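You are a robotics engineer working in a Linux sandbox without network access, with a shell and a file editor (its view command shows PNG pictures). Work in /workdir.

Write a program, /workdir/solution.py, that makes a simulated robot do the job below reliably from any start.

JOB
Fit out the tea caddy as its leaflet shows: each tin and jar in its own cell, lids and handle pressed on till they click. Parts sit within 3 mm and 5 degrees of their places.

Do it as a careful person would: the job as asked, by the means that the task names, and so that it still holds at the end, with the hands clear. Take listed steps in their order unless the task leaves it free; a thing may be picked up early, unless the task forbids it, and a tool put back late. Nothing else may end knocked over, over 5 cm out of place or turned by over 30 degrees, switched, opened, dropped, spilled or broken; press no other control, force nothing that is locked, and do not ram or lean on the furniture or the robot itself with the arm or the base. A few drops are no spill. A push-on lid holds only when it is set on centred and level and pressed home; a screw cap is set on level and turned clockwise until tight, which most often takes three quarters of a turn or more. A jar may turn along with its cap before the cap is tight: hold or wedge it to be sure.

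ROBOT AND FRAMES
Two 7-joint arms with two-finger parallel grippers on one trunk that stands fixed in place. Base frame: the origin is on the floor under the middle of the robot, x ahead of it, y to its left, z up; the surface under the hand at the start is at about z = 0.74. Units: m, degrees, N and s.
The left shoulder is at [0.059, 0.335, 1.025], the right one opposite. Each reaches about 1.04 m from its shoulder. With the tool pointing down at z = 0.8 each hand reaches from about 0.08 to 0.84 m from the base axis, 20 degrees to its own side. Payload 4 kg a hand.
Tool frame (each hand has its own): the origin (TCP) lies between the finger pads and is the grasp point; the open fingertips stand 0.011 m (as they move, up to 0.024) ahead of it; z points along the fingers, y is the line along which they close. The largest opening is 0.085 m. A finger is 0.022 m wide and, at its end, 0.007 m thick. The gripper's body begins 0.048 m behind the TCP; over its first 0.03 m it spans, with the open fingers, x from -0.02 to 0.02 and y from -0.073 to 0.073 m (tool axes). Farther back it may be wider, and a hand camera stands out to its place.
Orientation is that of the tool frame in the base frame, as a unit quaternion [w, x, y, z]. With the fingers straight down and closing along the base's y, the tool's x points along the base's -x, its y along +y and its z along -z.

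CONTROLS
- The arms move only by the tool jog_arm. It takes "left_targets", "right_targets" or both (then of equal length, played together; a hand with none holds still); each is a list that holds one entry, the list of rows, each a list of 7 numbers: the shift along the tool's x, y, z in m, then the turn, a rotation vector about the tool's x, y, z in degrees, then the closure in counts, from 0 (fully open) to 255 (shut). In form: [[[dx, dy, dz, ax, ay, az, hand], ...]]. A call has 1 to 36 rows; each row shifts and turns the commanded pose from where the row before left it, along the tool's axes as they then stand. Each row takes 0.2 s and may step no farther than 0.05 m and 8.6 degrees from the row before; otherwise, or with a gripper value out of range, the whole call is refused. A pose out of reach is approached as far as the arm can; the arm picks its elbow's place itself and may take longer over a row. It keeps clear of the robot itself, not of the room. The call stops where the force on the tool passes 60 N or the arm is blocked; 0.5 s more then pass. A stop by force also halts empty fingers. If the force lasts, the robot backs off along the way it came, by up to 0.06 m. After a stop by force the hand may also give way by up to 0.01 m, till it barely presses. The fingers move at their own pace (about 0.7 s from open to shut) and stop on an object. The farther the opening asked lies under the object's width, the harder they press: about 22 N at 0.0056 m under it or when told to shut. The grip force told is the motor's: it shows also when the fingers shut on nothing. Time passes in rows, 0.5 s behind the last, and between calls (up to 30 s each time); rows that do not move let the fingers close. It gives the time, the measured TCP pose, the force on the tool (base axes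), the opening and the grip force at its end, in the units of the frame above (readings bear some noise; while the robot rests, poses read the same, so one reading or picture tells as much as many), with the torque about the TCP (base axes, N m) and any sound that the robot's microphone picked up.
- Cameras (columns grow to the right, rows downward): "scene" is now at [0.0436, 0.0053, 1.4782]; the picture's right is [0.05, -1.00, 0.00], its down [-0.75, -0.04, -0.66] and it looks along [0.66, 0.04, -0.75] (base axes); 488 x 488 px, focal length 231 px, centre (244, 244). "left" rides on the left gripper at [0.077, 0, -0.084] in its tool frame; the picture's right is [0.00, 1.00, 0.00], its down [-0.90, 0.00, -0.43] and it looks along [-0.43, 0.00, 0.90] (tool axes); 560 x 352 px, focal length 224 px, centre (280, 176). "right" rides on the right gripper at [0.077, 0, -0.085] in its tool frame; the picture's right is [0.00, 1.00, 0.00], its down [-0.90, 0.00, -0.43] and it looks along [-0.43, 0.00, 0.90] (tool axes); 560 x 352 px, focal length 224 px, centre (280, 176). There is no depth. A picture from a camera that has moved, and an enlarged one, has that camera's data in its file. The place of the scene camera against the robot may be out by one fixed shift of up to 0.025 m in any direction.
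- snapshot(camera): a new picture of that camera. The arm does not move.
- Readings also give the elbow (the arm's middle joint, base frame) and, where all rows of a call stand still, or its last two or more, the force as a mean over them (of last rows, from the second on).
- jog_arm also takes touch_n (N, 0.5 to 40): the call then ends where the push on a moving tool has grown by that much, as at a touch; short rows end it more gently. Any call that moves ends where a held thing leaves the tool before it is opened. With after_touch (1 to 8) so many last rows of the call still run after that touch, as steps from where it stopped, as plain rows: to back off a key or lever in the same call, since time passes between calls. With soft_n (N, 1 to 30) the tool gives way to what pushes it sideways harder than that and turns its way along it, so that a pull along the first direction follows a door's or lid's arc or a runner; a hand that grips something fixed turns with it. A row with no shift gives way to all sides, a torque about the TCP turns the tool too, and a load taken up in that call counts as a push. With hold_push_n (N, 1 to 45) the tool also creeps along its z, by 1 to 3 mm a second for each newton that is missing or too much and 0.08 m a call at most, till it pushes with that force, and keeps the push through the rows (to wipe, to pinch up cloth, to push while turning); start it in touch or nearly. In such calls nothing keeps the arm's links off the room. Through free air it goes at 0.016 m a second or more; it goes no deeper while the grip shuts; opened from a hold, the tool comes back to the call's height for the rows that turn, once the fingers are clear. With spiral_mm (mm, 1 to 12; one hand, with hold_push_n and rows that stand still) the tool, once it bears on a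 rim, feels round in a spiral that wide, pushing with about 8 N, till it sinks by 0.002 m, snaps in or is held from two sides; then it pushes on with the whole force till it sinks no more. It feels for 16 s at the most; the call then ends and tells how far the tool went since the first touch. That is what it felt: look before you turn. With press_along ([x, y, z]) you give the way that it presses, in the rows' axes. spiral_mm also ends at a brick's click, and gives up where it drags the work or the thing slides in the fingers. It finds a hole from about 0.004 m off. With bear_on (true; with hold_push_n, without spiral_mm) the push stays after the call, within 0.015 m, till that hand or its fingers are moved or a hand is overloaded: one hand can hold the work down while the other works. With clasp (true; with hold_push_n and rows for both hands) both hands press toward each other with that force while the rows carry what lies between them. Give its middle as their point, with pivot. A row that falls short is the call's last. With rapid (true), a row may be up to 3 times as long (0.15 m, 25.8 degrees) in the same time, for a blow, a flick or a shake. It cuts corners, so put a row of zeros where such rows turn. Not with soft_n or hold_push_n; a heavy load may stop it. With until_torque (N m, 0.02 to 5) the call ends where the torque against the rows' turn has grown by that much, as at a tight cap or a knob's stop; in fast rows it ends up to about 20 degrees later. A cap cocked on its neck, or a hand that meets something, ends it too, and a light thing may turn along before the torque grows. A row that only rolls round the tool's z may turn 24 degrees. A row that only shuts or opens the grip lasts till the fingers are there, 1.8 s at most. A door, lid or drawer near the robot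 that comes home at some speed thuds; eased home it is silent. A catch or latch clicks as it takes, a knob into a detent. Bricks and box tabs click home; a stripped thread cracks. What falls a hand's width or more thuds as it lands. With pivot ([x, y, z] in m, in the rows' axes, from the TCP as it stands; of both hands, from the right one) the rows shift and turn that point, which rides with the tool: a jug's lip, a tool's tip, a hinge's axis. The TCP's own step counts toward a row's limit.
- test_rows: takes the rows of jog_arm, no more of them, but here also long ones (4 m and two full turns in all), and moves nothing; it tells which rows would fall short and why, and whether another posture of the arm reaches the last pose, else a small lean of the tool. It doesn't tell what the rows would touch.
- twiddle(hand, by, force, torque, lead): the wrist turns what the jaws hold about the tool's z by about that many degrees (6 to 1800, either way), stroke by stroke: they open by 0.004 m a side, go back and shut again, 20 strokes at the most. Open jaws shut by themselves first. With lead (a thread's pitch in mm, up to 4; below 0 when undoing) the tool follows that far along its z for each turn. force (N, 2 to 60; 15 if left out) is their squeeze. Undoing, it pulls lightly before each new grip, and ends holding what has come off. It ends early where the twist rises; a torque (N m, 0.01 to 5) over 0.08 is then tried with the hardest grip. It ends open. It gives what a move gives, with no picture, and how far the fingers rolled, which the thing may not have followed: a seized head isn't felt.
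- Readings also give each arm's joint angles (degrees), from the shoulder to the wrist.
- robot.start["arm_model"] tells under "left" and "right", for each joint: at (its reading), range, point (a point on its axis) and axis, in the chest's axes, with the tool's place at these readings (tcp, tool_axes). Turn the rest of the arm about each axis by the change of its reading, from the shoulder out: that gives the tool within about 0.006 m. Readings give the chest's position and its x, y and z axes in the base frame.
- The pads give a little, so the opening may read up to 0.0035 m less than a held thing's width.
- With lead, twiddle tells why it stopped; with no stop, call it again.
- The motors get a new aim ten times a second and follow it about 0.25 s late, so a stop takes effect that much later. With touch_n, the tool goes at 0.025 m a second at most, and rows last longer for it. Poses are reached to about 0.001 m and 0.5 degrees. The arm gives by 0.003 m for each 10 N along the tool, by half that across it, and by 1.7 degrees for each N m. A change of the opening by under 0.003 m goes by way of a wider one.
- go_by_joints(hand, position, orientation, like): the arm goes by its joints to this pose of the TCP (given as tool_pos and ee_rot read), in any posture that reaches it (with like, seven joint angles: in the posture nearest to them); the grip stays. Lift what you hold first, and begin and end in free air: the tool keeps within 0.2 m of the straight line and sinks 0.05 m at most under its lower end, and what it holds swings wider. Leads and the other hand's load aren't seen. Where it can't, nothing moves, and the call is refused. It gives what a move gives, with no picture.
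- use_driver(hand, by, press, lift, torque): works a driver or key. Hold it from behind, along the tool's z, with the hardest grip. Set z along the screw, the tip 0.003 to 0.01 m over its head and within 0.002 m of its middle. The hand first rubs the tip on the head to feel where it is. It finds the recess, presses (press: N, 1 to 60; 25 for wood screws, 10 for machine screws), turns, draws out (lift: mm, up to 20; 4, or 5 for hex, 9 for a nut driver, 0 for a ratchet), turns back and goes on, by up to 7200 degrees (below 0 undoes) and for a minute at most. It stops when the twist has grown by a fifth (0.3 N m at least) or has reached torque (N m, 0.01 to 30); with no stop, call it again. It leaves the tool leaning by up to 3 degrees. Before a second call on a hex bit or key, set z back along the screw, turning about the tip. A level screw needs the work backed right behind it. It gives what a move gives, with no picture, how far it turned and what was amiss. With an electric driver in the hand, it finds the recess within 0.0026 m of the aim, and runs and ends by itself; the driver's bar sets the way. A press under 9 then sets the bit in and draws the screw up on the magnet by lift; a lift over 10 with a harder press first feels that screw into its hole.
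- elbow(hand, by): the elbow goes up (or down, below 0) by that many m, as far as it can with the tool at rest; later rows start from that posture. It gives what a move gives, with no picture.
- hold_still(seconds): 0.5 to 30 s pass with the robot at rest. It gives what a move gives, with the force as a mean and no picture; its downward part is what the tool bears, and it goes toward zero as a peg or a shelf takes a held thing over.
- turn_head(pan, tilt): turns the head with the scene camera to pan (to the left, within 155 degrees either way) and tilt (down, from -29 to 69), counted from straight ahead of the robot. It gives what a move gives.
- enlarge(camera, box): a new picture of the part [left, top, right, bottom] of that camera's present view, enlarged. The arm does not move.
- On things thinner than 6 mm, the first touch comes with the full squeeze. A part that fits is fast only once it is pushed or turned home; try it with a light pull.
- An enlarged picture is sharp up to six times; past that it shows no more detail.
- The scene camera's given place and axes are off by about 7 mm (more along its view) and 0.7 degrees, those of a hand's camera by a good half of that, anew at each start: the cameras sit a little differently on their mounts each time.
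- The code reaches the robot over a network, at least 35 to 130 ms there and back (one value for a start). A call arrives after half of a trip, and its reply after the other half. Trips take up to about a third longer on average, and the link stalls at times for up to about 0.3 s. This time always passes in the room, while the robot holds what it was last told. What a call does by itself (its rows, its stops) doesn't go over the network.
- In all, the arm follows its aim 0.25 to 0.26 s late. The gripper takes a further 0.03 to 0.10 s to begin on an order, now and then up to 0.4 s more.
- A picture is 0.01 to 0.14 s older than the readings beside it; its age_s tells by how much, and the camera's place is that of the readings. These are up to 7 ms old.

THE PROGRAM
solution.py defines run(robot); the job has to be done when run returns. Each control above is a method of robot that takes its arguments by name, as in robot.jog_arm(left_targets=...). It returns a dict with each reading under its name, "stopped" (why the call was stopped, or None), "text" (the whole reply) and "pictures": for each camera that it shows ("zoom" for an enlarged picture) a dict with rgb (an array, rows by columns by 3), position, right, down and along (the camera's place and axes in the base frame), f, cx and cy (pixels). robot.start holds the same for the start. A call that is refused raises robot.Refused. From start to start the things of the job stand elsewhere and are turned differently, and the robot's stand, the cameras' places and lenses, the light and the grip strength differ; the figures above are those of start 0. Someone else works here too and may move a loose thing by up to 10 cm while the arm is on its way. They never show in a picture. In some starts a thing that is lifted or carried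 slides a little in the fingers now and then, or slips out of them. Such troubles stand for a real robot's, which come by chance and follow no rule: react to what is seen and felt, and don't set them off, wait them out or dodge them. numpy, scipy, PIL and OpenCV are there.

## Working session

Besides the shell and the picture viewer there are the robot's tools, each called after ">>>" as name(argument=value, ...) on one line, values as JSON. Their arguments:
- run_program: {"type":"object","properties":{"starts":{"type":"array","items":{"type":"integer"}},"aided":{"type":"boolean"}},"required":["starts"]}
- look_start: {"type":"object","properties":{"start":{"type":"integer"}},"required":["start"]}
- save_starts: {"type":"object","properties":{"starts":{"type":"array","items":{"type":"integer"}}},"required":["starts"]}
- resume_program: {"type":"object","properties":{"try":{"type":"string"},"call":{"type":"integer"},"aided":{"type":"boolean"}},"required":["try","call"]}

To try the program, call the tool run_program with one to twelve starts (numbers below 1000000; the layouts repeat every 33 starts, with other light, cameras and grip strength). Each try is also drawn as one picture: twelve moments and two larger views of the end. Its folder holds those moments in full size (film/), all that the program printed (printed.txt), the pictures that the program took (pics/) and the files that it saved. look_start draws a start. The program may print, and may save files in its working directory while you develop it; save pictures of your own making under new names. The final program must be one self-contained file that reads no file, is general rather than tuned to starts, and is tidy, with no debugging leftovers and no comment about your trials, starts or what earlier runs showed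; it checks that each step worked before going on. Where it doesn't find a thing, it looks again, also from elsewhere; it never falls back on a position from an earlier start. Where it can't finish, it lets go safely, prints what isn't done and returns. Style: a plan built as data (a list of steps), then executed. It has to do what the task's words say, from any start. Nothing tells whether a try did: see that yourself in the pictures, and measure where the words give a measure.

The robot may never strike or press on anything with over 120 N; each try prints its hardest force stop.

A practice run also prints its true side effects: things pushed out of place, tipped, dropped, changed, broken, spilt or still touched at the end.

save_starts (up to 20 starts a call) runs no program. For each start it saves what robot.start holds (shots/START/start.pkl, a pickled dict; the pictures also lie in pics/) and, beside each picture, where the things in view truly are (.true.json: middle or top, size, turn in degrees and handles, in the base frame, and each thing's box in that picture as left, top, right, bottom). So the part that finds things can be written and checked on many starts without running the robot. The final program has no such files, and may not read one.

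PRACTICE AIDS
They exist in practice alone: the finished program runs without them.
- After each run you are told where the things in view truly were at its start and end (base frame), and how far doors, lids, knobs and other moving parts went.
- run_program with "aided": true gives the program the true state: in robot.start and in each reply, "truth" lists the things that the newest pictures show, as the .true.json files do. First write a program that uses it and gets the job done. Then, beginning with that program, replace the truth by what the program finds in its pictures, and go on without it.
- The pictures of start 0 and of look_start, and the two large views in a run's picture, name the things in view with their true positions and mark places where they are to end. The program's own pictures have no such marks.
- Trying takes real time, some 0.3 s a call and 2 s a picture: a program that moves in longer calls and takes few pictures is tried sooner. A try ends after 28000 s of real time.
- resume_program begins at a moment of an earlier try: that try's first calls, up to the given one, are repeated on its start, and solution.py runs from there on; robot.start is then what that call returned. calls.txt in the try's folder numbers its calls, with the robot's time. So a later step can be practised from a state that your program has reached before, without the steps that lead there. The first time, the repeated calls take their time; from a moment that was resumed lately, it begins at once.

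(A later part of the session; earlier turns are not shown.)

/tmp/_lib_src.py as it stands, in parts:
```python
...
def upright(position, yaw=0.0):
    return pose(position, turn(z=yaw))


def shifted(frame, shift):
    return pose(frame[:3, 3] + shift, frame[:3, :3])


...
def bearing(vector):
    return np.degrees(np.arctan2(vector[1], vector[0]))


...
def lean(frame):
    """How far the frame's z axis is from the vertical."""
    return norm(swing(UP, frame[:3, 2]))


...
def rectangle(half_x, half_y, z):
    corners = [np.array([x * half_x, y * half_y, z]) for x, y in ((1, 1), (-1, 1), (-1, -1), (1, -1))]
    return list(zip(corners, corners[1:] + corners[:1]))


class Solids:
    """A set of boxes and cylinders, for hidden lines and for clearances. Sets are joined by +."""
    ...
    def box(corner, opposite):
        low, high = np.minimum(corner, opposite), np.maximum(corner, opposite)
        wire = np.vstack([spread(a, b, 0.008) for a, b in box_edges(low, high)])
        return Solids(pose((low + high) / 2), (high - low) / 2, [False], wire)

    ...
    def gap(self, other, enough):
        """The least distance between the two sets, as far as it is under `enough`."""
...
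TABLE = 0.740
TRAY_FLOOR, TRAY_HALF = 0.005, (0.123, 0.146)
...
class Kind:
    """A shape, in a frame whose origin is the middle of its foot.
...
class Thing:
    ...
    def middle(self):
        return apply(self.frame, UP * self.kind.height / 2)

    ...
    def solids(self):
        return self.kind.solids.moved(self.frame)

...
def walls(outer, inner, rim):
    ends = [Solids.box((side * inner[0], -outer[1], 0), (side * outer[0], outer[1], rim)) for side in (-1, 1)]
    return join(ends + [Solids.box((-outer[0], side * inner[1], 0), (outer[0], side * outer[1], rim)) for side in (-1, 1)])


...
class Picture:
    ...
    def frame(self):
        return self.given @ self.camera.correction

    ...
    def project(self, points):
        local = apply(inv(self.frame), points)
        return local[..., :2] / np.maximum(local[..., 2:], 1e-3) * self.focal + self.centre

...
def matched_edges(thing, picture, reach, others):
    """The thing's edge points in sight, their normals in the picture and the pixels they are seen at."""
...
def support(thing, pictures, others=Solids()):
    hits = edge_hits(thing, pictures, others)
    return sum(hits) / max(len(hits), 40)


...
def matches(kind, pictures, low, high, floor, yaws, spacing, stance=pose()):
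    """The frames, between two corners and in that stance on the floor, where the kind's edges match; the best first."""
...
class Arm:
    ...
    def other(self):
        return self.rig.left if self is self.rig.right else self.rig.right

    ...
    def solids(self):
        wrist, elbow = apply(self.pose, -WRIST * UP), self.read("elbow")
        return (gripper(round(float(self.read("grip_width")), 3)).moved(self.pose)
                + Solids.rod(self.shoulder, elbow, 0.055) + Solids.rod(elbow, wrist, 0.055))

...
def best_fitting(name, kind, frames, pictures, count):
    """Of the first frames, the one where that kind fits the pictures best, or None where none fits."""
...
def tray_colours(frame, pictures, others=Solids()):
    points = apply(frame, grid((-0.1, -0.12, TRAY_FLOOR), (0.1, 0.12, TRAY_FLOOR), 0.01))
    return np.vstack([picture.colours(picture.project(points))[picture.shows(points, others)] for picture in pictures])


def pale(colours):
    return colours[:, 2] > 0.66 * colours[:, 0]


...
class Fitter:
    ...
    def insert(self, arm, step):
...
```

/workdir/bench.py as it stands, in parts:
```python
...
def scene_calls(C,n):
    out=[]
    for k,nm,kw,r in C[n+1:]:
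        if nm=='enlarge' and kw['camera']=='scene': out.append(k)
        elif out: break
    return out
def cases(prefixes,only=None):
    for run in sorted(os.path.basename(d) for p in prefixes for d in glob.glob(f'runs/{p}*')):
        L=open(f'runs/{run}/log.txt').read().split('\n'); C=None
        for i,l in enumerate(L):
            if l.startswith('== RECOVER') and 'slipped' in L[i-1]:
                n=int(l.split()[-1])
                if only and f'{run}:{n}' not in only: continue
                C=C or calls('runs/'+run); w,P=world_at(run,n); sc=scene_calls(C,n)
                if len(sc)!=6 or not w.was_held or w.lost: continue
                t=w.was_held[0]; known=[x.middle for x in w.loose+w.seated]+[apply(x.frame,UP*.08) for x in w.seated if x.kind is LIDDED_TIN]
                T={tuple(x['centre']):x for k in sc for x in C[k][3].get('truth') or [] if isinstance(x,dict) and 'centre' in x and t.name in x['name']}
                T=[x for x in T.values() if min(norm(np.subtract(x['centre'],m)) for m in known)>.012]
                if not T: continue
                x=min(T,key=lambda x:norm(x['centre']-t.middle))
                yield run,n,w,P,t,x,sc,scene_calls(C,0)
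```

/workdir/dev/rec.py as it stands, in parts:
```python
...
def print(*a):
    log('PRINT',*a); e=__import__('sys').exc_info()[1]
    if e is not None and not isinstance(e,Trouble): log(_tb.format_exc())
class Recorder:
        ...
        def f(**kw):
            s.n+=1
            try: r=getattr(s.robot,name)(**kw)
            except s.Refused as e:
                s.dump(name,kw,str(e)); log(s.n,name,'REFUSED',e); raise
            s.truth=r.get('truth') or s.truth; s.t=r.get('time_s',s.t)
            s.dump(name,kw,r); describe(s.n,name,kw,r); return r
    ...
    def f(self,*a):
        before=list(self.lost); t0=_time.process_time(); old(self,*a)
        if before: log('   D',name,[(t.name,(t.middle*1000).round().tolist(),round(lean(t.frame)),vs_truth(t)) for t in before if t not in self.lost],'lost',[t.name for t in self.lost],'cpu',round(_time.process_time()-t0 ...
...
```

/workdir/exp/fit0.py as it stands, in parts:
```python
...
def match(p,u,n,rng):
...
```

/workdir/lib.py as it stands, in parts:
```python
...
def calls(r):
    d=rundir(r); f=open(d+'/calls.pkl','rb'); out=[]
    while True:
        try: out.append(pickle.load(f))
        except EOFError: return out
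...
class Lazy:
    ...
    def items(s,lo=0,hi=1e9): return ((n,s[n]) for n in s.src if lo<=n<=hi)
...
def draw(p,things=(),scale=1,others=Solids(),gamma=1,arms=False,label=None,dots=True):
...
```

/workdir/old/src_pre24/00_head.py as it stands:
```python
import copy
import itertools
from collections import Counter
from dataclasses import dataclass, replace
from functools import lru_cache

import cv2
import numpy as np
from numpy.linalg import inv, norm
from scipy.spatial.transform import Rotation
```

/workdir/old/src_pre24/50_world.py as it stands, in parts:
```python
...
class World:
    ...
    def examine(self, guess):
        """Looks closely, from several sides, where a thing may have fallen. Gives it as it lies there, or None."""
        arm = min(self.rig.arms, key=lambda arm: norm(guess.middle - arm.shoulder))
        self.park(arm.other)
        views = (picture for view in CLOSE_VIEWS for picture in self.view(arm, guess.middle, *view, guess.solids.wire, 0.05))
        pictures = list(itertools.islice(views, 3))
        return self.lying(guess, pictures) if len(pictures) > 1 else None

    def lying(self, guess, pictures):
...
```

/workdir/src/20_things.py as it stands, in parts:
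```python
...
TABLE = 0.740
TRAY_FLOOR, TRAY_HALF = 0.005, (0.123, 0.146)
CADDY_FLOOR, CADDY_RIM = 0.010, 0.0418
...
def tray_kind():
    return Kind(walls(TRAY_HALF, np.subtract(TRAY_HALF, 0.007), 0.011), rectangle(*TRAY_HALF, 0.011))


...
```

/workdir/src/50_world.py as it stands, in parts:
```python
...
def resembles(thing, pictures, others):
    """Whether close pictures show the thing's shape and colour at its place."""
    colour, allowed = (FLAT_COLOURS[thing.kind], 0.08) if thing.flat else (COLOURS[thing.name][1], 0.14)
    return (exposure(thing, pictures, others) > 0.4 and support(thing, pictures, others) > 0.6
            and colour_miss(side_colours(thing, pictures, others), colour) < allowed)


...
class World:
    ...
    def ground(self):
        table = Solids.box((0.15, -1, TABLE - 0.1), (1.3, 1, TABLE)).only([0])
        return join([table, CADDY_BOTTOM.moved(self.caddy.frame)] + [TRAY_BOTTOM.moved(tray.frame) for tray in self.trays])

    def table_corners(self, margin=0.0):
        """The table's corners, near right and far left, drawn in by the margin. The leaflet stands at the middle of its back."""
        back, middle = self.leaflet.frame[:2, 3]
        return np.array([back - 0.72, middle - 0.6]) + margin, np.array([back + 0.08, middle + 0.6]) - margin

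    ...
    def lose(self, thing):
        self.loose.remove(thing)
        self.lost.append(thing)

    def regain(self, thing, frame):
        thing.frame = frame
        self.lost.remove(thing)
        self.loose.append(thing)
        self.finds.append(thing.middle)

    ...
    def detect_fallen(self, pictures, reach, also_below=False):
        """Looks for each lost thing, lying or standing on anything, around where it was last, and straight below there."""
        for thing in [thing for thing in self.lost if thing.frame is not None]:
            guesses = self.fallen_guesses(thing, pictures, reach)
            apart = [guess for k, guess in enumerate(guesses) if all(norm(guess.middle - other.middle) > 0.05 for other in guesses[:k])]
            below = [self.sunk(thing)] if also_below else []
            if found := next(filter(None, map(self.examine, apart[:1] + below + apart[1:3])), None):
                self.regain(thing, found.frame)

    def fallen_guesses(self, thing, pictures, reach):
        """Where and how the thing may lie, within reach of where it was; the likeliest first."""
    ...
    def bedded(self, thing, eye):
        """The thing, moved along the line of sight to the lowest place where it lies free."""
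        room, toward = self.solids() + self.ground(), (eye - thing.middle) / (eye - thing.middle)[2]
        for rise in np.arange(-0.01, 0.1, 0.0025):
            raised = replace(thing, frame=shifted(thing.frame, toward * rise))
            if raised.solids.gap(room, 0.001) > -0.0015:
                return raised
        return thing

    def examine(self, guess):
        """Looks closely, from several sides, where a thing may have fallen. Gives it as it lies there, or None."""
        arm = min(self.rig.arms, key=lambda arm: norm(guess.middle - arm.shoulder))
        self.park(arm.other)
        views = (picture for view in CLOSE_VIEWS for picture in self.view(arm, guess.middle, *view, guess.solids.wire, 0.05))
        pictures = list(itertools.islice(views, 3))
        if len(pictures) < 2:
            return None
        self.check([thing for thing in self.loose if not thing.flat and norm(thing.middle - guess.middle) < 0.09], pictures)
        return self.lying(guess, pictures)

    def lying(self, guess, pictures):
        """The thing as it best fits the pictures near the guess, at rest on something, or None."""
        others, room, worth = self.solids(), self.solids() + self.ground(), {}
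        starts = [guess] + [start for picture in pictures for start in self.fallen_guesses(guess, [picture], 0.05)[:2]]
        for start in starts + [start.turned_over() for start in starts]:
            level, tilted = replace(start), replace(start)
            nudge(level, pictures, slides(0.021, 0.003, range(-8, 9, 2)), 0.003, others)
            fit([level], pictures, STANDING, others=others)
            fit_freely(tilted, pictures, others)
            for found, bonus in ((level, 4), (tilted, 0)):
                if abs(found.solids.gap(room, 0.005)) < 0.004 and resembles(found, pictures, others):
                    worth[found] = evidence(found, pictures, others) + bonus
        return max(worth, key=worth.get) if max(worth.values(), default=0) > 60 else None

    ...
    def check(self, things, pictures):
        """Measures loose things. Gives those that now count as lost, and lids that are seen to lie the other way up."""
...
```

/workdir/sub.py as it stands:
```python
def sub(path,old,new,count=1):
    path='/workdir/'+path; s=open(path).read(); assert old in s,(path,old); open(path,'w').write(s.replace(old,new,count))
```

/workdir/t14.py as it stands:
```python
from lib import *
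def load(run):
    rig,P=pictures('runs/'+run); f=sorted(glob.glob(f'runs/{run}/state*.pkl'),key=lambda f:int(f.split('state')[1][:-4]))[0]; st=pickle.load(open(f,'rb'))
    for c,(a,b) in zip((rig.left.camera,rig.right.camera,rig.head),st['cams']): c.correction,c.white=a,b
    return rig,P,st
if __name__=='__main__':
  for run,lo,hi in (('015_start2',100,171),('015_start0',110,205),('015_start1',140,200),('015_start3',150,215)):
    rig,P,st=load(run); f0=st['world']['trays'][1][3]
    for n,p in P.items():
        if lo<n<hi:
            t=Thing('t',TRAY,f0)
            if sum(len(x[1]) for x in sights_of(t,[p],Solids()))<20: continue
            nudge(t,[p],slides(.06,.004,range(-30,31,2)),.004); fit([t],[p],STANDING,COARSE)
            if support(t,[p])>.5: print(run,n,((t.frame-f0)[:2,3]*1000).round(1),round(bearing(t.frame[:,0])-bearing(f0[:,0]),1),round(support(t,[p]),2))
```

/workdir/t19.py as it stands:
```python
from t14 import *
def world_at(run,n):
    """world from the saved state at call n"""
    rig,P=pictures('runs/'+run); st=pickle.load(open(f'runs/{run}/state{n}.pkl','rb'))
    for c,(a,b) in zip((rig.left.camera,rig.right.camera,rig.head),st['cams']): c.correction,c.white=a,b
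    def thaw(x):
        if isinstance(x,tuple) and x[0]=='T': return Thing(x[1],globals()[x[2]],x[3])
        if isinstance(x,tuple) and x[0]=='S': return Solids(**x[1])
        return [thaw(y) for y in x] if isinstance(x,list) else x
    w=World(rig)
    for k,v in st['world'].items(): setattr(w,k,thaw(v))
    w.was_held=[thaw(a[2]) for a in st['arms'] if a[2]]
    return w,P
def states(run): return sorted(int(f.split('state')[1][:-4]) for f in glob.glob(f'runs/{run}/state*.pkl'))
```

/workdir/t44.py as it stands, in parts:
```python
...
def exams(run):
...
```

View /workdir/v/a.png

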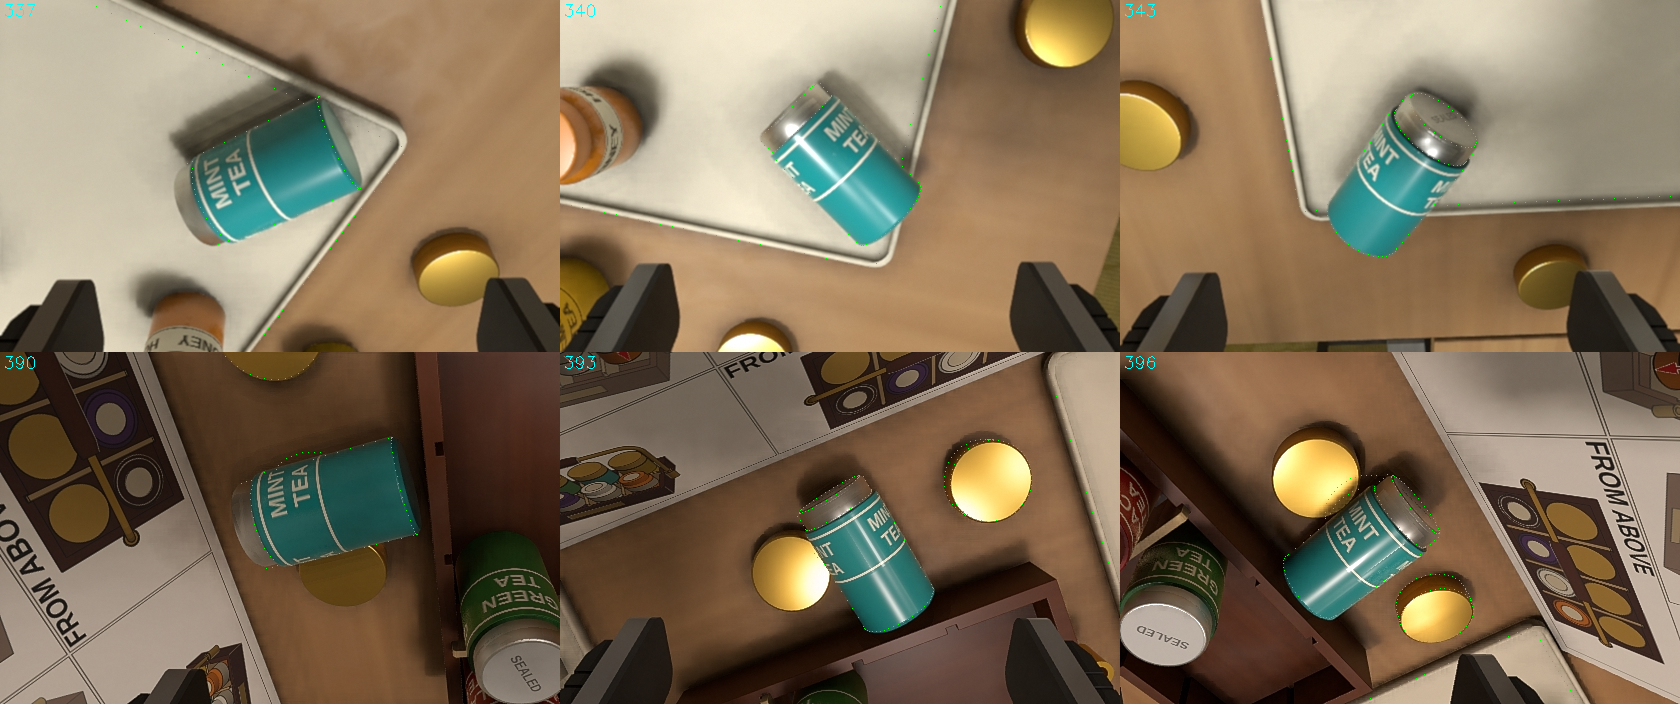

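```bash
cd /workdir && python - <<'EOF'
from t19 import *
for run in sorted(os.path.basename(d) for d in glob.glob('runs/02[235]*')):
    n=states(run)[0]; st=pickle.load(open(f'runs/{run}/state{n}.pkl','rb'))['world']; L=st['leaflet'][3][:2,3]; R=st['rack'][3][:2,3]
    print(run[2:].replace('_start','_'),*[np.r_[(t[3][:2,3]-(0.64,R[1]-.63*(1-k)))*1000,bearing(t[3][:,0])].round().astype(int) for k,t in enumerate(st['trays'])],end=' | ')
EOF
python - <<'EOF'
import sys; sys.path.insert(0,'/workdir')
from t19 import *
from bench import scene_calls
ims=[]
for run in ('025_start92','025_start93'):
    w,P=world_at(run,states(run)[0]); C=calls('runs/'+run); sc=scene_calls(C,0); t=w.trays[0]
    for k in sorted(sc,key=lambda k:norm(P[k].project(t.middle)-P[k].size/2))[:2]: ims.append(draw(P[k],[t]))
cv2.imwrite('v/a.png',np.hstack(ims))
EOF
```

```text
2_64 [-6  3 -2] [-2 -1  0] | 2_69 [-5  3  0] [-3  2  0] | 2_70 [-3  3  0] [-6  2  0] | 2_71 [-3  0  0] [-7 -1  0] | 2_72 [-4  3  0] [-6 -1  0] | 2_73 [1 2 0] [-2 -1  0] | 2_74 [0 8 0] [ 4 -1  0] | 2_75 [50  2  0] [46  2  0] | 2_76 [-2  0  0] [-5 -2  0] | 2_77 [-4  2  0] [-3  2  0] | 3_78 [0 3 0] [-6 -1  0] | 3_79 [-3  0  0] [ 2 -1  0] | 3_80 [-4  3  0] [2 2 0] | 3_81 [-4  3  0] [-3 -1  0] | 3_82 [-4  3  0] [-2  2  0] | 3_83 [1 3 0] [-4 -1  0] | 3_84 [-8  3  0] [-3  2  0] | 3_85 [-3  3  0] [-2 -2  0] | 3_86 [-4  2  0] [-2  2  0] | 3_87 [0 3 0] [-3 -6  0] | 5_88 [-4  3  0] [-7 -1  0] | 5_89 [-7  2  0] [-3 -1  0] | 5_90 [1 3 0] [ 2 -1  0] | 5_91 [-4  3  0] [ 2 -1  0] | 5_92 [-3  8  0] [-2 -1  0] | 5_93 [-8  8  0] [-3 -1  0] | 5_94 [-3  3  0] [-7 -6  0] | 5_95 [-7  3  0] [ 2 -1  0] | 5_96 [-4 -2  0] [-2 -1  0] | 5_97 [-3 -2  0] [ 1 -1  0] | 
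```

View /workdir/v/a.png

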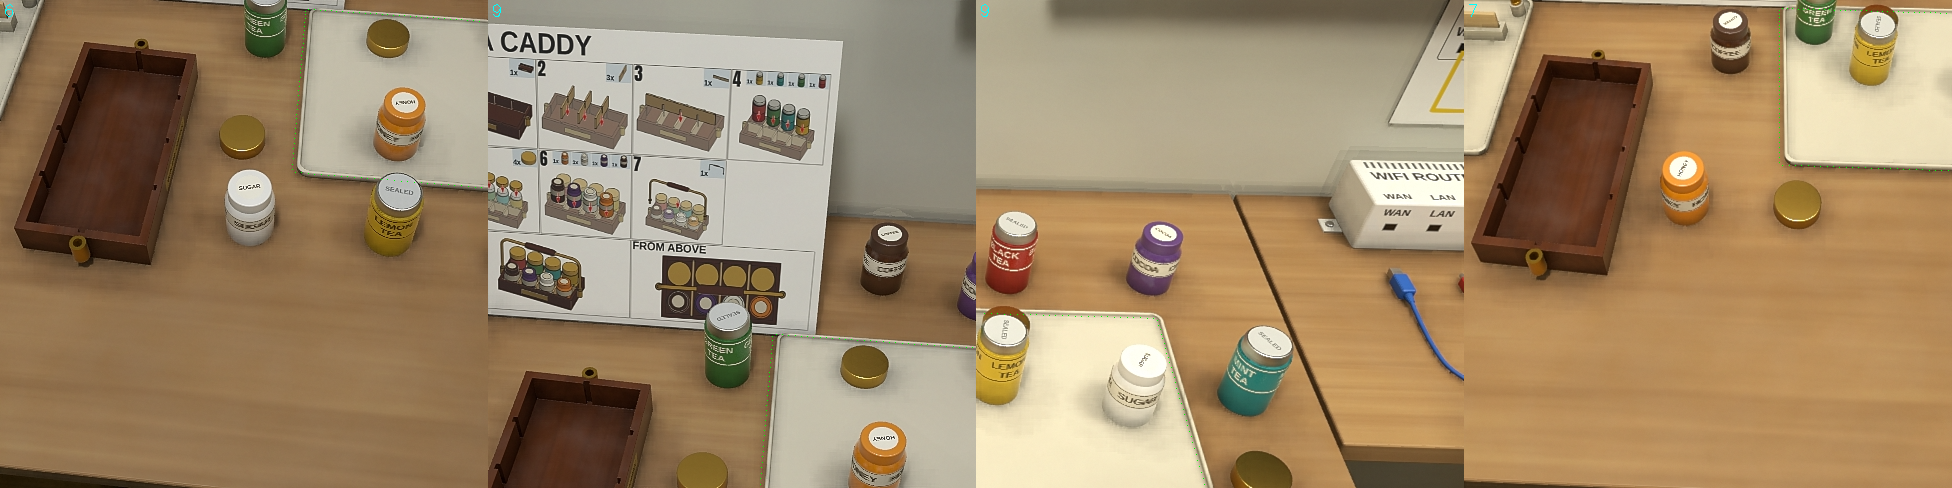

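```bash
cd /workdir && cat > t47.py <<'EOF'
from t19 import *
from bench import scene_calls
# edge profile across the tray's rim at the true place: which insets are hit
H=np.zeros((4,25)); N=0
for run in sorted(os.path.basename(d) for d in glob.glob('runs/025*')):
    w,P=world_at(run,states(run)[0]); C=calls('runs/'+run); sc=[P[k] for k in scene_calls(C,0)]; R=w.rack.frame[:2,3]
    for dy in (0,-.63):
        for j,d in enumerate(np.arange(-12,13)/1000):
            for s,l in enumerate(rectangle(.123+d,.146+d,.011)):
                t=Thing('',Kind(Solids.box((0,0,-.002),(.001,.001,-.001)),[l]),upright((R[0]-.1,R[1]+dy,TABLE))); h=[np.abs(matched_edges(t,p,.001,w.solids(*w.trays))[3])<.6 for p in sc]; H[s,j]+=np.concatenate(h).mean() if sum(map(len,h)) else 0
        N+=1
print(np.arange(-12,13)); print((H/N*100).round().astype(int))
EOF
python t47.py
```

```text
[-12 -11 -10  -9  -8  -7  -6  -5  -4  -3  -2  -1   0   1   2   3   4   5   6   7   8   9  10  11  12]
[[15 23 12  3  2 16 45 25  6 56 72 24 54 47 46 45  4 13 40 24 21 26  8  2  0]
 [ 3  7  8  4  1  1  5  4  2  5  9 36 57 31  8 26 69 51 12  3  5 24 60 46 19]
 [ 1  0  0  3 34 25 10 64 57 35 59 29 24 50 27  4  4 23 23 10 16 19  8  4  4]
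 [ 1  2 13 53 86 57 13 41 86 65 17 37 76 63 18  5 11 11  5 12 13  6  4  8 12]]
```

```bash
cd /workdir && cat > t48.py <<'EOF'
from t19 import *
from bench import scene_calls
def kind(h,rim,feet):
    i=np.subtract(h,rim); L=rectangle(*h,.011)+rectangle(*i,.011)
    if feet: L+=rectangle(*h,.001)+rectangle(*i,TRAY_FLOOR)
    return Kind(walls(h,i,.011),L)
V={'148 feet':kind((.1255,.148),.0045,1),'1465 feet':kind((.1255,.1465),.0045,1),'148':kind((.1255,.148),.0045,0)}; E={k:[] for k in V}
for run in sorted(os.path.basename(d) for d in glob.glob('runs/025*')+glob.glob('runs/022*7[3-6]')):
    w,P=world_at(run,states(run)[0]); C=calls('runs/'+run); sc=[P[k] for k in scene_calls(C,0)]; R=w.rack.frame[:2,3]
    for k,K in V.items():
        frames=matches(K,sc,(0.35,-0.5),(0.85,0.7),TABLE,range(-6,7,3),0.008); frames=[f for f in itertools.islice(frames,80) if pale(tray_colours(f,sc)).mean()>.5]
        for j,side in enumerate((-1,1)):
            t=best_fitting('tray',K,(f for f in frames if side*(f[1,3]-w.leaflet.middle[1])>0),sc,10)
            E[k].append([*((t.frame[:2,3]-R+(.1,.63*(1-j)))*1000),100*support(t,sc)] if t else [99,99,0])
for k in V: print(k); print(np.array(E[k]).T.round().astype(int))
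EOF
timeout 570 python t48.py
```

```text
148 feet
[[-2 -2 -6 -2 -2 -2  1 -2 -2 -1 -1 -2 -2 -1 -4 -2 -3 -1 -2 -2 -3 -2 -2 -2 -3 -1 -2 -2]
 [-1  1  3  1  2  0  1  0  2  1  1  1  1  0  2  0  1  1  2  1  3  0 -2  4 -4  1  3  1]
 [68 75 60 76 70 80 68 75 68 71 63 73 67 77 69 82 71 78 71 78 70 79 63 76 59 81 68 80]]
1465 feet
[[-2 -2 -6 -2 -2 -2  1 -2 -2 -4 -1 -2 -2 -1 -4 -2 -3 -1 -2 -2 -3 -2 -2 -2 -3 -1 -2 -2]
 [ 1  3  2 -1  1 -2  1  0  1  0  1 -1  0 -1  1 -2  2 -1  2 -1  2 -1  1 -1  2 -1  1 -2]
 [72 69 72 76 71 78 66 70 70 62 62 67 65 65 75 81 76 79 78 76 78 76 66 68 70 79 77 79]]
148
[[ -2  -6 -10  -2  -2  -2   1  -6  -6  -2  -1  -6  -7  -2  -8  -2  -3  -1  -7  -2  -2  -6  -2  -2  -8  -6  -2  -6]
 [  2   0   3  -3   2   0   0  -4   5   1   1   0   0   0   2   0   1   1   2   1   3   0   1   0   2   1   3   0]
 [ 78  82  74  89  79  90  79  88  73  78  77  80  71  86  82  89  74  91  78  87  79  86  70  85  73  88  71  90]]
```

```bash
cd /workdir && cat > /tmp/e7.py <<'EOF'
import sys; sys.path.insert(0,'/workdir')
from sub import sub
sub('src/20_things.py',"TRAY_FLOOR, TRAY_HALF = 0.005, (0.123, 0.146)","TRAY_FLOOR, TRAY_RIM, TRAY_HALF = 0.005, 0.011, (0.1255, 0.147)")
sub('src/20_things.py','''    return Kind(walls(TRAY_HALF, np.subtract(TRAY_HALF, 0.007), 0.011), rectangle(*TRAY_HALF, 0.011))
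''','''    outer, inner = TRAY_HALF, np.subtract(TRAY_HALF, 0.0045)
    lines = rectangle(*outer, 0.001) + rectangle(*outer, TRAY_RIM) + rectangle(*inner, TRAY_RIM) + rectangle(*inner, TRAY_FLOOR)
    return Kind(walls(outer, inner, TRAY_RIM), lines)
''')
sub('src/50_world.py','''        if len(pictures) < 2:
            return None
        self.check([thing for thing in self.loose if not thing.flat and norm(thing.middle - guess.middle) < 0.09], pictures)
        return self.lying(guess, pictures)
''','''        return self.lying(guess, pictures) if len(pictures) > 1 else None
''')
sub('src/50_world.py','''    def table_corners(self''','''    def immovables(self):
        return self.solids(*self.loose) + self.ground()

    def table_corners(self''')
sub('src/50_world.py',"room, toward = self.solids() + self.ground(),","room, toward = self.immovables(),")
sub('src/50_world.py',"others, room, worth = self.solids(), self.solids() + self.ground(), {}","others, room, worth = self.solids(), self.immovables(), {}")
sub('src/50_world.py','''                if abs(found.solids.gap(room, 0.005)) < 0.004 and resembles(found, pictures, others):
''','''                rests = found.solids.gap(room, 0.005) > -0.004 and found.solids.gap(room + others, 0.005) < 0.004
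                if rests and resembles(found, pictures, others):
''')
sub('src/50_world.py','''                self.regain(thing, found.frame)

    def fallen''','''                for pushed in [other for other in self.loose if other.solids.gap(found.solids, 0.001) < -0.004]:
                    self.lose(pushed)
                self.regain(thing, found.frame)

    def fallen''')
EOF
python /tmp/e7.py; cat > t49.py <<'EOF'
# regression of lying() on recorded examines: t49.py part parts prefixes
from t44 import *
part,parts=map(int,sys.argv[1:3]); i=0
for run in sorted(os.path.basename(d) for p in sys.argv[3:] for d in glob.glob(f'runs/{p}*')):
    seen={}
    for n,name,mid,true,cs,res in exams(run):
        if len(cs)<2 or seen.setdefault(name,n)!=n or seen.setdefault((n,name),[]).append(1) or len(seen[n,name])>3: continue
        i+=1
        if i%parts!=part: continue
        w,P=world_at(run,n); t=next((x for x in w.was_held if x.name==name),None)
        if not t: continue
        r=w.lying(replace(t,frame=shifted(t.frame,mid-t.middle)),[P[k] for k in cs])
        m=re.match(r'   EXAMINED \[(.*?)\] (\d+)',res); old=m and np.array(m[1].split(),float)/1000; e=lambda x:'-' if x is None else '?' if true is None else round(norm(x-true)*1000)
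        print(run[2:],cs[0],name[:6],'guess',e(mid),'old',e(old),m and m[2],'new',e(r and r.middle),r and round(lean(r.frame)),flush=True)
EOF
nohup python t49.py 0 2 025 023 > /tmp/r0.txt 2>&1 &
nohup python t49.py 1 2 025 023 > /tmp/r1.txt 2>&1 &
sleep 560; cat /tmp/r0.txt /tmp/r1.txt | wc -l
```

```text
97
```

```bash
sleep 100; pgrep -f t49.py; cat /tmp/r0.txt /tmp/r1.txt | sed -e 's/_start/_/' -e 's/None//g' | sort | awk '{k=$0; sub(/.* old /,"",k); split(k,a," new "); split(a[1],o," "); split(a[2],n," "); g=$0; sub(/.* guess /,"",g); split(g,gg," "); if (o[1]!="-" && n[1]!="-" && n[1]+0<4 && (o[2]-n[2])^2<40) ok++; else if (o[1]=="-" && n[1]=="-" && gg[1]+0>55) none++; else print} END{print ok,"same good;",none,"rightly none"}'
```

```text
3_79 288 long d guess 74 old 1 41 new 1 138
3_81 96 short  guess 76 old 115 167 new 2 90
3_82 107 short  guess 102 old 145 0 new - 
3_84 266 black  guess 7 old 25 90 new 26 90
3_86 722 lid guess 43 old -  new 1 1
3_87 152 short  guess 25 old -  new - 
5_92 337 mint t guess 5 old -  new 1 90
5_92 347 mint t guess 60 old -  new 0 89
5_92 357 mint t guess 5 old -  new 1 90
5_94 377 black  guess 6 old 10 91 new - 
5_94 773 mint t guess 1 old -  new - 
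5_95 1174 handle guess ? old -  new - 
5_95 1184 handle guess ? old -  new - 
5_95 1193 handle guess ? old -  new - 
5_95 381 mint t guess 77 old -  new 2 89
5_95 390 mint t guess 28 old -  new 1 89
5_95 399 mint t guess 77 old -  new 1 90
58 same good; 22 rightly none
```

```bash
cd /workdir; ls; wc -l src/*.py; cat mk.sh; ls runs 2>/dev/null | tail
```

```text
bench.py
cl.sh
dev
dl.sh
exp
fl.sh
ft.py
holds.py
judge.py
lib.py
log.txt
mk.sh
mont.py
old
pics
res.py
runs
shots
show.py
sl.sh
solution.py
src
st.sh
start0
sub.py
t1.py
t10.py
t11.py
t12.py
t13.py
t14.py
t15.py
t16.py
t17.py
t18.py
t19.py
t2.py
t20.py
t21.py
t22.py
t23.py
t24.py
t25.py
t26.py
t27.py
t28.py
t29.py
t3.py
t30.py
t31.py
t32.py
t33.py
t34.py
t35.py
t36.py
t37.py
t38.py
t39.py
t4.py
t40.py
t41.py
t42.py
t43.py
t44.py
t45.py
t46.py
t47.py
t48.py
t49.py
t5.py
t6.py
t7.py
t8.py
t9.py
tab.py
tr.py
v
    11 src/00_head.py
   169 src/10_geometry.py
   172 src/20_things.py
   337 src/30_vision.py
   240 src/40_robot.py
   484 src/50_world.py
   243 src/60_grasps.py
   148 src/65_hands.py
   210 src/70_steps.py
  2014 total
#!/bin/sh
cd /workdir; cat src/*.py dev/rec.py $@ > solution.py; python -c "import ast;ast.parse(open('solution.py').read())"; python -m pyflakes solution.py 2>/dev/null | head
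025_start88
025_start89
025_start90
025_start91
025_start92
025_start93
025_start94
025_start95
025_start96
025_start97
```

```bash
cd /workdir; cat src/00_head.py src/10_geometry.py src/20_things.py
```

```text
import copy
import itertools
from collections import Counter
from contextlib import suppress
from dataclasses import dataclass, replace
from functools import lru_cache

import cv2
import numpy as np
from numpy.linalg import inv, norm
from scipy.spatial.transform import Rotation

# ---------------------------------------------------------------- geometry
# Poses are 4 x 4 matrices in the base frame, lengths are in m and angles in degrees.

UP = np.array([0.0, 0.0, 1.0])
FINGERS_DOWN = np.diag([1.0, -1.0, -1.0])


def pose(position=(0, 0, 0), rotation=np.eye(3)):
    matrix = np.eye(4)
    matrix[:3, :3], matrix[:3, 3] = rotation, position
    return matrix


def turn(x=0.0, y=0.0, z=0.0):
    """The rotation matrix of a rotation vector."""
    return cv2.Rodrigues(np.radians([x, y, z]))[0]


def turn_vector(rotation):
    return Rotation.from_matrix(rotation[:3, :3]).as_rotvec(degrees=True)


def upright(position, yaw=0.0):
    return pose(position, turn(z=yaw))


def shifted(frame, shift):
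    return pose(frame[:3, 3] + shift, frame[:3, :3])


def apply(frame, points):
    return np.asarray(points, float) @ frame[:3, :3].T + frame[:3, 3]


def unit(vectors):
    return vectors / np.maximum(norm(vectors, axis=-1, keepdims=True), 1e-12)


def wrap(angle):
    return (angle + 180.0) % 360.0 - 180.0


def bearing(vector):
    return np.degrees(np.arctan2(vector[1], vector[0]))


def swing(start, end):
    """The rotation vector of the shortest turn from one direction to another."""
    axis = np.cross(start, end)
    return unit(axis) * np.degrees(np.arctan2(norm(axis), np.dot(start, end)))


def lean(frame):
    """How far the frame's z axis is from the vertical."""
    return norm(swing(UP, frame[:3, 2]))


def tool_axes(heading, pitch=0.0, roll=0.0):
    """Fingers down with the camera's side toward `heading`; a pitch swings the tips to that side."""
    return turn(z=heading) @ FINGERS_DOWN @ turn(x=roll) @ turn(y=pitch)


def heading_and_swing(frame):
    tilt = swing(-UP, frame[:3, 2])
    return bearing(turn(*tilt).T @ frame[:3, 0]), tilt


def axes_along(direction):
    return turn(*swing(UP, unit(direction))) if unit(direction)[2] > -0.999 else FINGERS_DOWN


def spread(start, end, spacing, least=2):
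    return np.linspace(start, end, max(least, int(norm(np.subtract(end, start)) / spacing) + 2))


def circle(count):
    angles = np.arange(count) * 2 * np.pi / count
    return np.stack([np.cos(angles), np.sin(angles), np.zeros(count)], 1)


def box_edges(low, high):
    corners = [np.where(pick, high, low) for pick in itertools.product((0, 1), repeat=3)]
    return [(a, b) for a, b in itertools.combinations(corners, 2) if np.count_nonzero(a != b) == 1]


def rectangle(half_x, half_y, z):
    corners = [np.array([x * half_x, y * half_y, z]) for x, y in ((1, 1), (-1, 1), (-1, -1), (1, -1))]
    return list(zip(corners, corners[1:] + corners[:1]))


class Solids:
    """A set of boxes and cylinders, for hidden lines and for clearances. Sets are joined by +."""

    def __init__(self, frames=(), halves=(), rounds=(), wire=()):
        self.frames = np.reshape(frames, (-1, 4, 4))
        self.halves = np.reshape(halves, (-1, 3))
        self.rounds = np.array(rounds, bool)
        self.wire = np.reshape(wire, (-1, 3))

    @staticmethod
    def box(corner, opposite):
        low, high = np.minimum(corner, opposite), np.maximum(corner, opposite)
        wire = np.vstack([spread(a, b, 0.008) for a, b in box_edges(low, high)])
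        return Solids(pose((low + high) / 2), (high - low) / 2, [False], wire)

    @staticmethod
    def rod(start, end, radius):
        start, end = np.array(start, float), np.array(end, float)
        frame, half = pose((start + end) / 2, axes_along(end - start)), norm(end - start) / 2
        ring = circle(max(6, int(radius * 700))) * radius
        wire = np.vstack([ring + UP * z for z in spread(-half, half, max(0.008, radius))])
        return Solids(frame, (radius, radius, half), [True], apply(frame, wire))

    def __add__(self, other):
        return join([self, other])

    def moved(self, frame):
        return Solids(frame @ self.frames, self.halves, self.rounds, apply(frame, self.wire))

    def only(self, keep):
        return Solids(self.frames[keep], self.halves[keep], self.rounds[keep])

    def bounds(self):
        extent = np.einsum("nij,nj->ni", np.abs(self.frames[:, :3, :3]), self.halves)
        return self.frames[:, :3, 3] - extent, self.frames[:, :3, 3] + extent

    def local(self, points):
        return (np.asarray(points)[None] - self.frames[:, None, :3, 3]) @ self.frames[:, :3, :3]

    def distances(self, points):
        """The signed distance of each point from each solid."""
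        local = self.local(points)
        out = np.abs(local) - self.halves[:, None]
        out[self.rounds, :, 0] = norm(local[self.rounds, :, :2], axis=2) - self.halves[self.rounds, :1]
        out[self.rounds, :, 1] = -1.0
        return norm(np.maximum(out, 0), axis=2) + np.minimum(out.max(2), 0)

    def gap(self, other, enough):
        """The least distance between the two sets, as far as it is under `enough`."""
        (low, high), (other_low, other_high) = self.bounds(), other.bounds()
        near = np.all((low[:, None] < other_high + enough) & (high[:, None] > other_low - enough), 2)
        least = enough
        for solids, wire in ((self.only(near.any(1)), other.wire), (other.only(near.any(0)), self.wire)):
            if len(solids.frames):
                low, high = solids.bounds()
                close = wire[np.all((wire > low.min(0) - enough) & (wire < high.max(0) + enough), 1)]
                least = min(least, solids.distances(close).min(initial=enough))
        return least

    def hide(self, eye, points, grow=0.0):
        """Which of the points are out of the eye's sight."""
        origin = self.local([eye])
        ray = self.local(points) - origin
        ray[np.abs(ray) < 1e-9] = 1e-9
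        halves = np.maximum(self.halves + grow, 1e-5)[:, None]
        middle, span = -origin / ray, halves / np.abs(ray)
        enter, leave = middle - span, middle + span
        square = (ray[..., :2] ** 2).sum(2)
        middle = -(ray * origin)[..., :2].sum(2) / square
        inside = middle ** 2 - ((origin[..., :2] ** 2).sum(2) - halves[..., 0] ** 2) / square
        span = np.sign(inside) * np.sqrt(np.abs(inside))
        enter[self.rounds, :, 0], leave[self.rounds, :, 0] = (middle - span)[self.rounds], (middle + span)[self.rounds]
        enter, leave = enter.max(2), leave.min(2)
        return ((enter < leave) & (enter < 1) & (leave > 0)).any(0)


def join(sets):
    return Solids(*map(np.concatenate, zip(*(vars(solids).values() for solids in sets))))


# ---------------------------------------------------------------- the things

TABLE = 0.740
TRAY_FLOOR, TRAY_RIM, TRAY_HALF = 0.005, 0.011, (0.1255, 0.147)
CADDY_FLOOR, CADDY_RIM = 0.010, 0.0418
CELL_PITCH, SOCKET_X = 0.059, 0.131
HANDLE_BAR, HANDLE_PIN = 0.135, 0.019


class Kind:
    """A shape, in a frame whose origin is the middle of its foot.

    Its edges are straight lines (start, end), level rings (centre, radius) and the outlines of
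    barrels (start, end, radius). Its colour shows in the bands (height, radius) or at the spots.
    """

    def __init__(self, solids, lines=(), rings=(), barrels=(), bands=(), spots=()):
        self.solids, self.bands, self.spots = solids, bands, np.reshape(spots, (-1, 3))
        self.barrels = [(np.array(start), np.array(end), radius) for start, end, radius in barrels]
        self.height = solids.wire[:, 2].max()
        self.fixed = [self.line(a, b) for a, b in lines]
        for centre, radius in rings:
            spokes = circle(max(12, int(radius * 2000)))
            self.fixed.append(np.hstack([centre + spokes * radius, np.cross(UP, spokes)]))

    @staticmethod
    def line(start, end):
        along = np.subtract(end, start)
        ends = spread(start, end, np.clip(norm(along) / 8, 0.003, 0.007))
        return np.hstack([(ends[1:] + ends[:-1]) / 2, np.tile(unit(along), (len(ends) - 1, 1))])

    def resting(self, rotation):
        """The frame in which it lies, turned like that, on the level with its middle over the origin."""
        middle = rotation @ UP * self.height / 2
        return pose((-middle[0], -middle[1], -(self.solids.wire @ rotation[2]).min()), rotation)

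    def skin(self, eye):
        """Points at which that eye may see its colour."""
        spokes = np.array([turn(z=bearing(eye) + angle)[:, 0] for angle in range(-50, 51, 10)])
        return np.vstack([self.spots] + [UP * z + spokes * radius for z, radius in self.bands if abs(unit(eye)[2]) < 0.9])

    def edges(self, eye):
        """Points on the edges as they are for that eye, and the edges' directions there."""
        parts = list(self.fixed)
        for start, end, radius in self.barrels:
            aside = np.cross(unit(end - start), eye - start)
            if norm(aside) > 2 * radius:
                near = radius / norm(aside)
                toward = np.cross(unit(aside), unit(end - start))
                for side in (-1, 1):
                    out = radius * (near * toward + side * np.sqrt(1 - near ** 2) * unit(aside))
                    parts.append(self.line(start + out, end + out))
        return np.hsplit(np.vstack(parts), 2)


@dataclass(eq=False)
class Thing:
    name: str
    kind: Kind
    frame: np.ndarray

    @property
    def middle(self):
        return apply(self.frame, UP * self.kind.height / 2)

    @property
    def solids(self):
        return self.kind.solids.moved(self.frame)

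    @property
    def flat(self):
        return not self.kind.bands

    def turned_over(self):
        return replace(self, frame=self.frame @ pose(UP * self.kind.height, turn(x=180)))


def turned_kind(sections, rings, plain):
    """A round thing, from its sections (foot, top, radius), its rings (height, radius) and its plain heights."""
    barrels = [(UP * foot, UP * top, radius) for foot, top, radius in sections]
    bands = [(z, radius) for z in plain for foot, top, radius in sections if foot < z < top]
    return Kind(join(Solids.rod(*barrel) for barrel in barrels), (), [(UP * z, r) for z, r in rings], barrels, bands)


def walls(outer, inner, rim):
    ends = [Solids.box((side * inner[0], -outer[1], 0), (side * outer[0], outer[1], rim)) for side in (-1, 1)]
    return join(ends + [Solids.box((-outer[0], side * inner[1], 0), (outer[0], side * outer[1], rim)) for side in (-1, 1)])


def caddy_kind():
    outer, inner, slot = (0.124, 0.06525), (0.1155, 0.0565), (0.0031, 0.0042)
    lines = rectangle(*outer, CADDY_RIM) + rectangle(*outer, 0.0025) + rectangle(*inner, CADDY_RIM)
    lines += [(a * [1, 1, 0], a) for a, _ in rectangle(*outer, CADDY_RIM)]
    for x, side, y in itertools.product((-CELL_PITCH, 0, CELL_PITCH), (-1, 1), (-1, 1)):
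        lines.append([(x + side * slot[0], y * (inner[1] + depth), CADDY_RIM) for depth in (0, slot[1])])
    sockets = [((x, 0, 0.014), (x, 0, CADDY_RIM), 0.008) for x in (-SOCKET_X, SOCKET_X)]
    rings = [(top, radius) for _, top, _ in sockets for radius in (0.008, 0.0042)]
    return Kind(walls(outer, inner, CADDY_RIM) + join(Solids.rod(*s) for s in sockets), lines, rings)


def divider_kind(length, notches, open_side):
    low, high = np.array([-length / 2, -0.0024, 0.0002]), np.array([length / 2, 0.0024, 0.0398])
    lines = box_edges(low, high)
    for x, side, y in itertools.product(notches, (-0.003, 0.003), (low[1], high[1])):
        lines.append([(x + side, y, z) for z in (0.02, open_side)])
    spots = list(itertools.product(np.linspace(-0.43, 0.43, 10) * length, (low[1], high[1]), (0.008, 0.02, 0.032)))
    return Kind(Solids.box(low, high), lines, spots=spots)


def handle_kind():
    bend = 0.025
    arc = [(SOCKET_X - bend + bend * np.sin(a), 0, HANDLE_BAR - bend + bend * np.cos(a))
           for a in np.linspace(0, np.pi / 2, 5)]
    way = [(0.05, 0, HANDLE_BAR), *arc, (SOCKET_X, 0, HANDLE_PIN + 0.004), (SOCKET_X, 0, HANDLE_PIN), (SOCKET_X, 0, 0)]
    radii = [0.004] * 6 + [0.0067, 0.0038]
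    barrels = [((-0.042, 0, HANDLE_BAR), (0.042, 0, HANDLE_BAR), 0.0102)]
    for side in (-1, 1):
        points = np.multiply(way, (side, 1, 1))
        barrels += [*zip(points, points[1:], radii), ((side * 0.042, 0, HANDLE_BAR), points[0], 0.009)]
    rings = [((x, 0, HANDLE_PIN + 0.002), 0.0067) for x in (-SOCKET_X, SOCKET_X)]
    spots = [circle(8)[:, ::-1] * 0.0102 + (x, 0, HANDLE_BAR) for x in np.linspace(-0.035, 0.035, 8)]
    return Kind(join(Solids.rod(*barrel) for barrel in barrels), rings=rings, barrels=barrels, spots=spots)


def tray_kind():
    outer, inner = TRAY_HALF, np.subtract(TRAY_HALF, 0.0045)
    lines = rectangle(*outer, 0.001) + rectangle(*outer, TRAY_RIM) + rectangle(*inner, TRAY_RIM) + rectangle(*inner, TRAY_FLOOR)
    return Kind(walls(outer, inner, TRAY_RIM), lines)


def leaflet_kind():
    """A board that leans back on its stand, with its printed plan; the origin lies under its upper edge."""
    face = pose((-0.0715, 0, 0.133), turn(y=-61.7))
    lines = rectangle(0.1505, 0.21, 0) + [np.add(side, (-0.1052, -0.1, 0)) for side in rectangle(0.0348, 0.0654, 0)]
    board = Solids.box((-0.15, -0.21, 0), (0.15, 0.21, -0.06)).moved(face)
    return Kind(board + Solids.box((-0.14, -0.21, 0), (0.07, 0.21, 0.002)), [apply(face, line) for line in lines])


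CADDY, HANDLE, TRAY, LEAFLET = caddy_kind(), handle_kind(), tray_kind(), leaflet_kind()
CADDY_BOTTOM = Solids.box((-0.124, -0.065, -0.1), (0.124, 0.065, CADDY_FLOOR)).only([0])
TRAY_BOTTOM = Solids.box((*np.negative(TRAY_HALF), -0.1), (*TRAY_HALF, TRAY_FLOOR)).only([0])
SHORT_DIVIDER = divider_kind(0.120, [0], 0.04)
LONG_DIVIDER = divider_kind(0.238, [-CELL_PITCH, 0, CELL_PITCH], 0)
DIVIDERS = (LONG_DIVIDER, SHORT_DIVIDER)
TIN_BODY, TIN_PLAIN = (0, 0.0713, 0.0243), (0.01, 0.016, 0.022, 0.028, 0.034, 0.047, 0.053, 0.059)
TIN = turned_kind([TIN_BODY, (0.0713, 0.083, 0.0226)], [(0.0015, 0.0243), (0.0723, 0.0226), (0.083, 0.0207)], TIN_PLAIN)
LIDDED_TIN = turned_kind([TIN_BODY, (0.072, 0.0872, 0.0251)], [(0.0015, 0.0243), (0.072, 0.0251), (0.0872, 0.0246)], TIN_PLAIN)
JAR = turned_kind([(0, 0.054, 0.0243), (0.054, 0.0715, 0.0211)],
                  [(0.0014, 0.0243), (0.0572, 0.0211), (0.0713, 0.0208), (0.0718, 0.0136)],
                  (0.01, 0.015, 0.02, 0.058, 0.062, 0.066))
LID = turned_kind([(0, 0.0152, 0.0251)], [(0, 0.0251), (0, 0.0223), (0.0152, 0.0246)], (0.005, 0.008, 0.011, 0.014))

# The rack holds the handle and, in slots before it, the dividers. It is given in the standing handle's frame.
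RACK_TOP = 0.016
RACK = Kind(Solids.box((-0.128, 0.027, 0), (0.128, 0.055, RACK_TOP)) + Solids.box((-0.082, 0.07, 0), (0.082, 0.2, RACK_TOP))
            + join(Solids.rod((x, 0, 0), (x, 0, 0.02), 0.01) for x in (-SOCKET_X, SOCKET_X)))
RACK_PLACES = [("handle", HANDLE, pose()), ("long divider", LONG_DIVIDER, upright((0, 0.041, 0.001)))] + [
    ("short divider", SHORT_DIVIDER, upright((x, 0.135, 0.001), 90)) for x in (-0.06, 0, 0.06)]

# The ways in which a thing may come to rest after a fall, other than those in which it is put out.
FALLEN = {TIN: [turn(y=90)], LIDDED_TIN: [turn(y=90)], JAR: [turn(y=90)], LID: [turn(x=180), turn(y=90)],
          SHORT_DIVIDER: [turn(x=90), turn()], LONG_DIVIDER: [turn(x=90), turn()], HANDLE: [turn(x=88)]}
LEANING = {SHORT_DIVIDER: [turn(x=45)], LONG_DIVIDER: [turn(x=45)], HANDLE: [turn(x=73), turn(x=101)]}

# The colours of the things, as shares of the trays' white.
FLAT_COLOURS = {SHORT_DIVIDER: (0.8, 0.7, 0.54), LONG_DIVIDER: (0.8, 0.7, 0.54), HANDLE: (0.43, 0.28, 0.21)}
COLOURS = {"black tea": (TIN, (0.6, 0.23, 0.19)), "green tea": (TIN, (0.23, 0.36, 0.2)),
           "mint tea": (TIN, (0.22, 0.49, 0.51)), "lemon tea": (TIN, (0.69, 0.54, 0.14)),
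           "coffee": (JAR, (0.32, 0.24, 0.18)), "cocoa": (JAR, (0.37, 0.25, 0.43)),
           "sugar": (JAR, (0.79, 0.78, 0.8)), "honey": (JAR, (0.76, 0.47, 0.18)), "lid": (LID, (0.54, 0.37, 0.12))}
```

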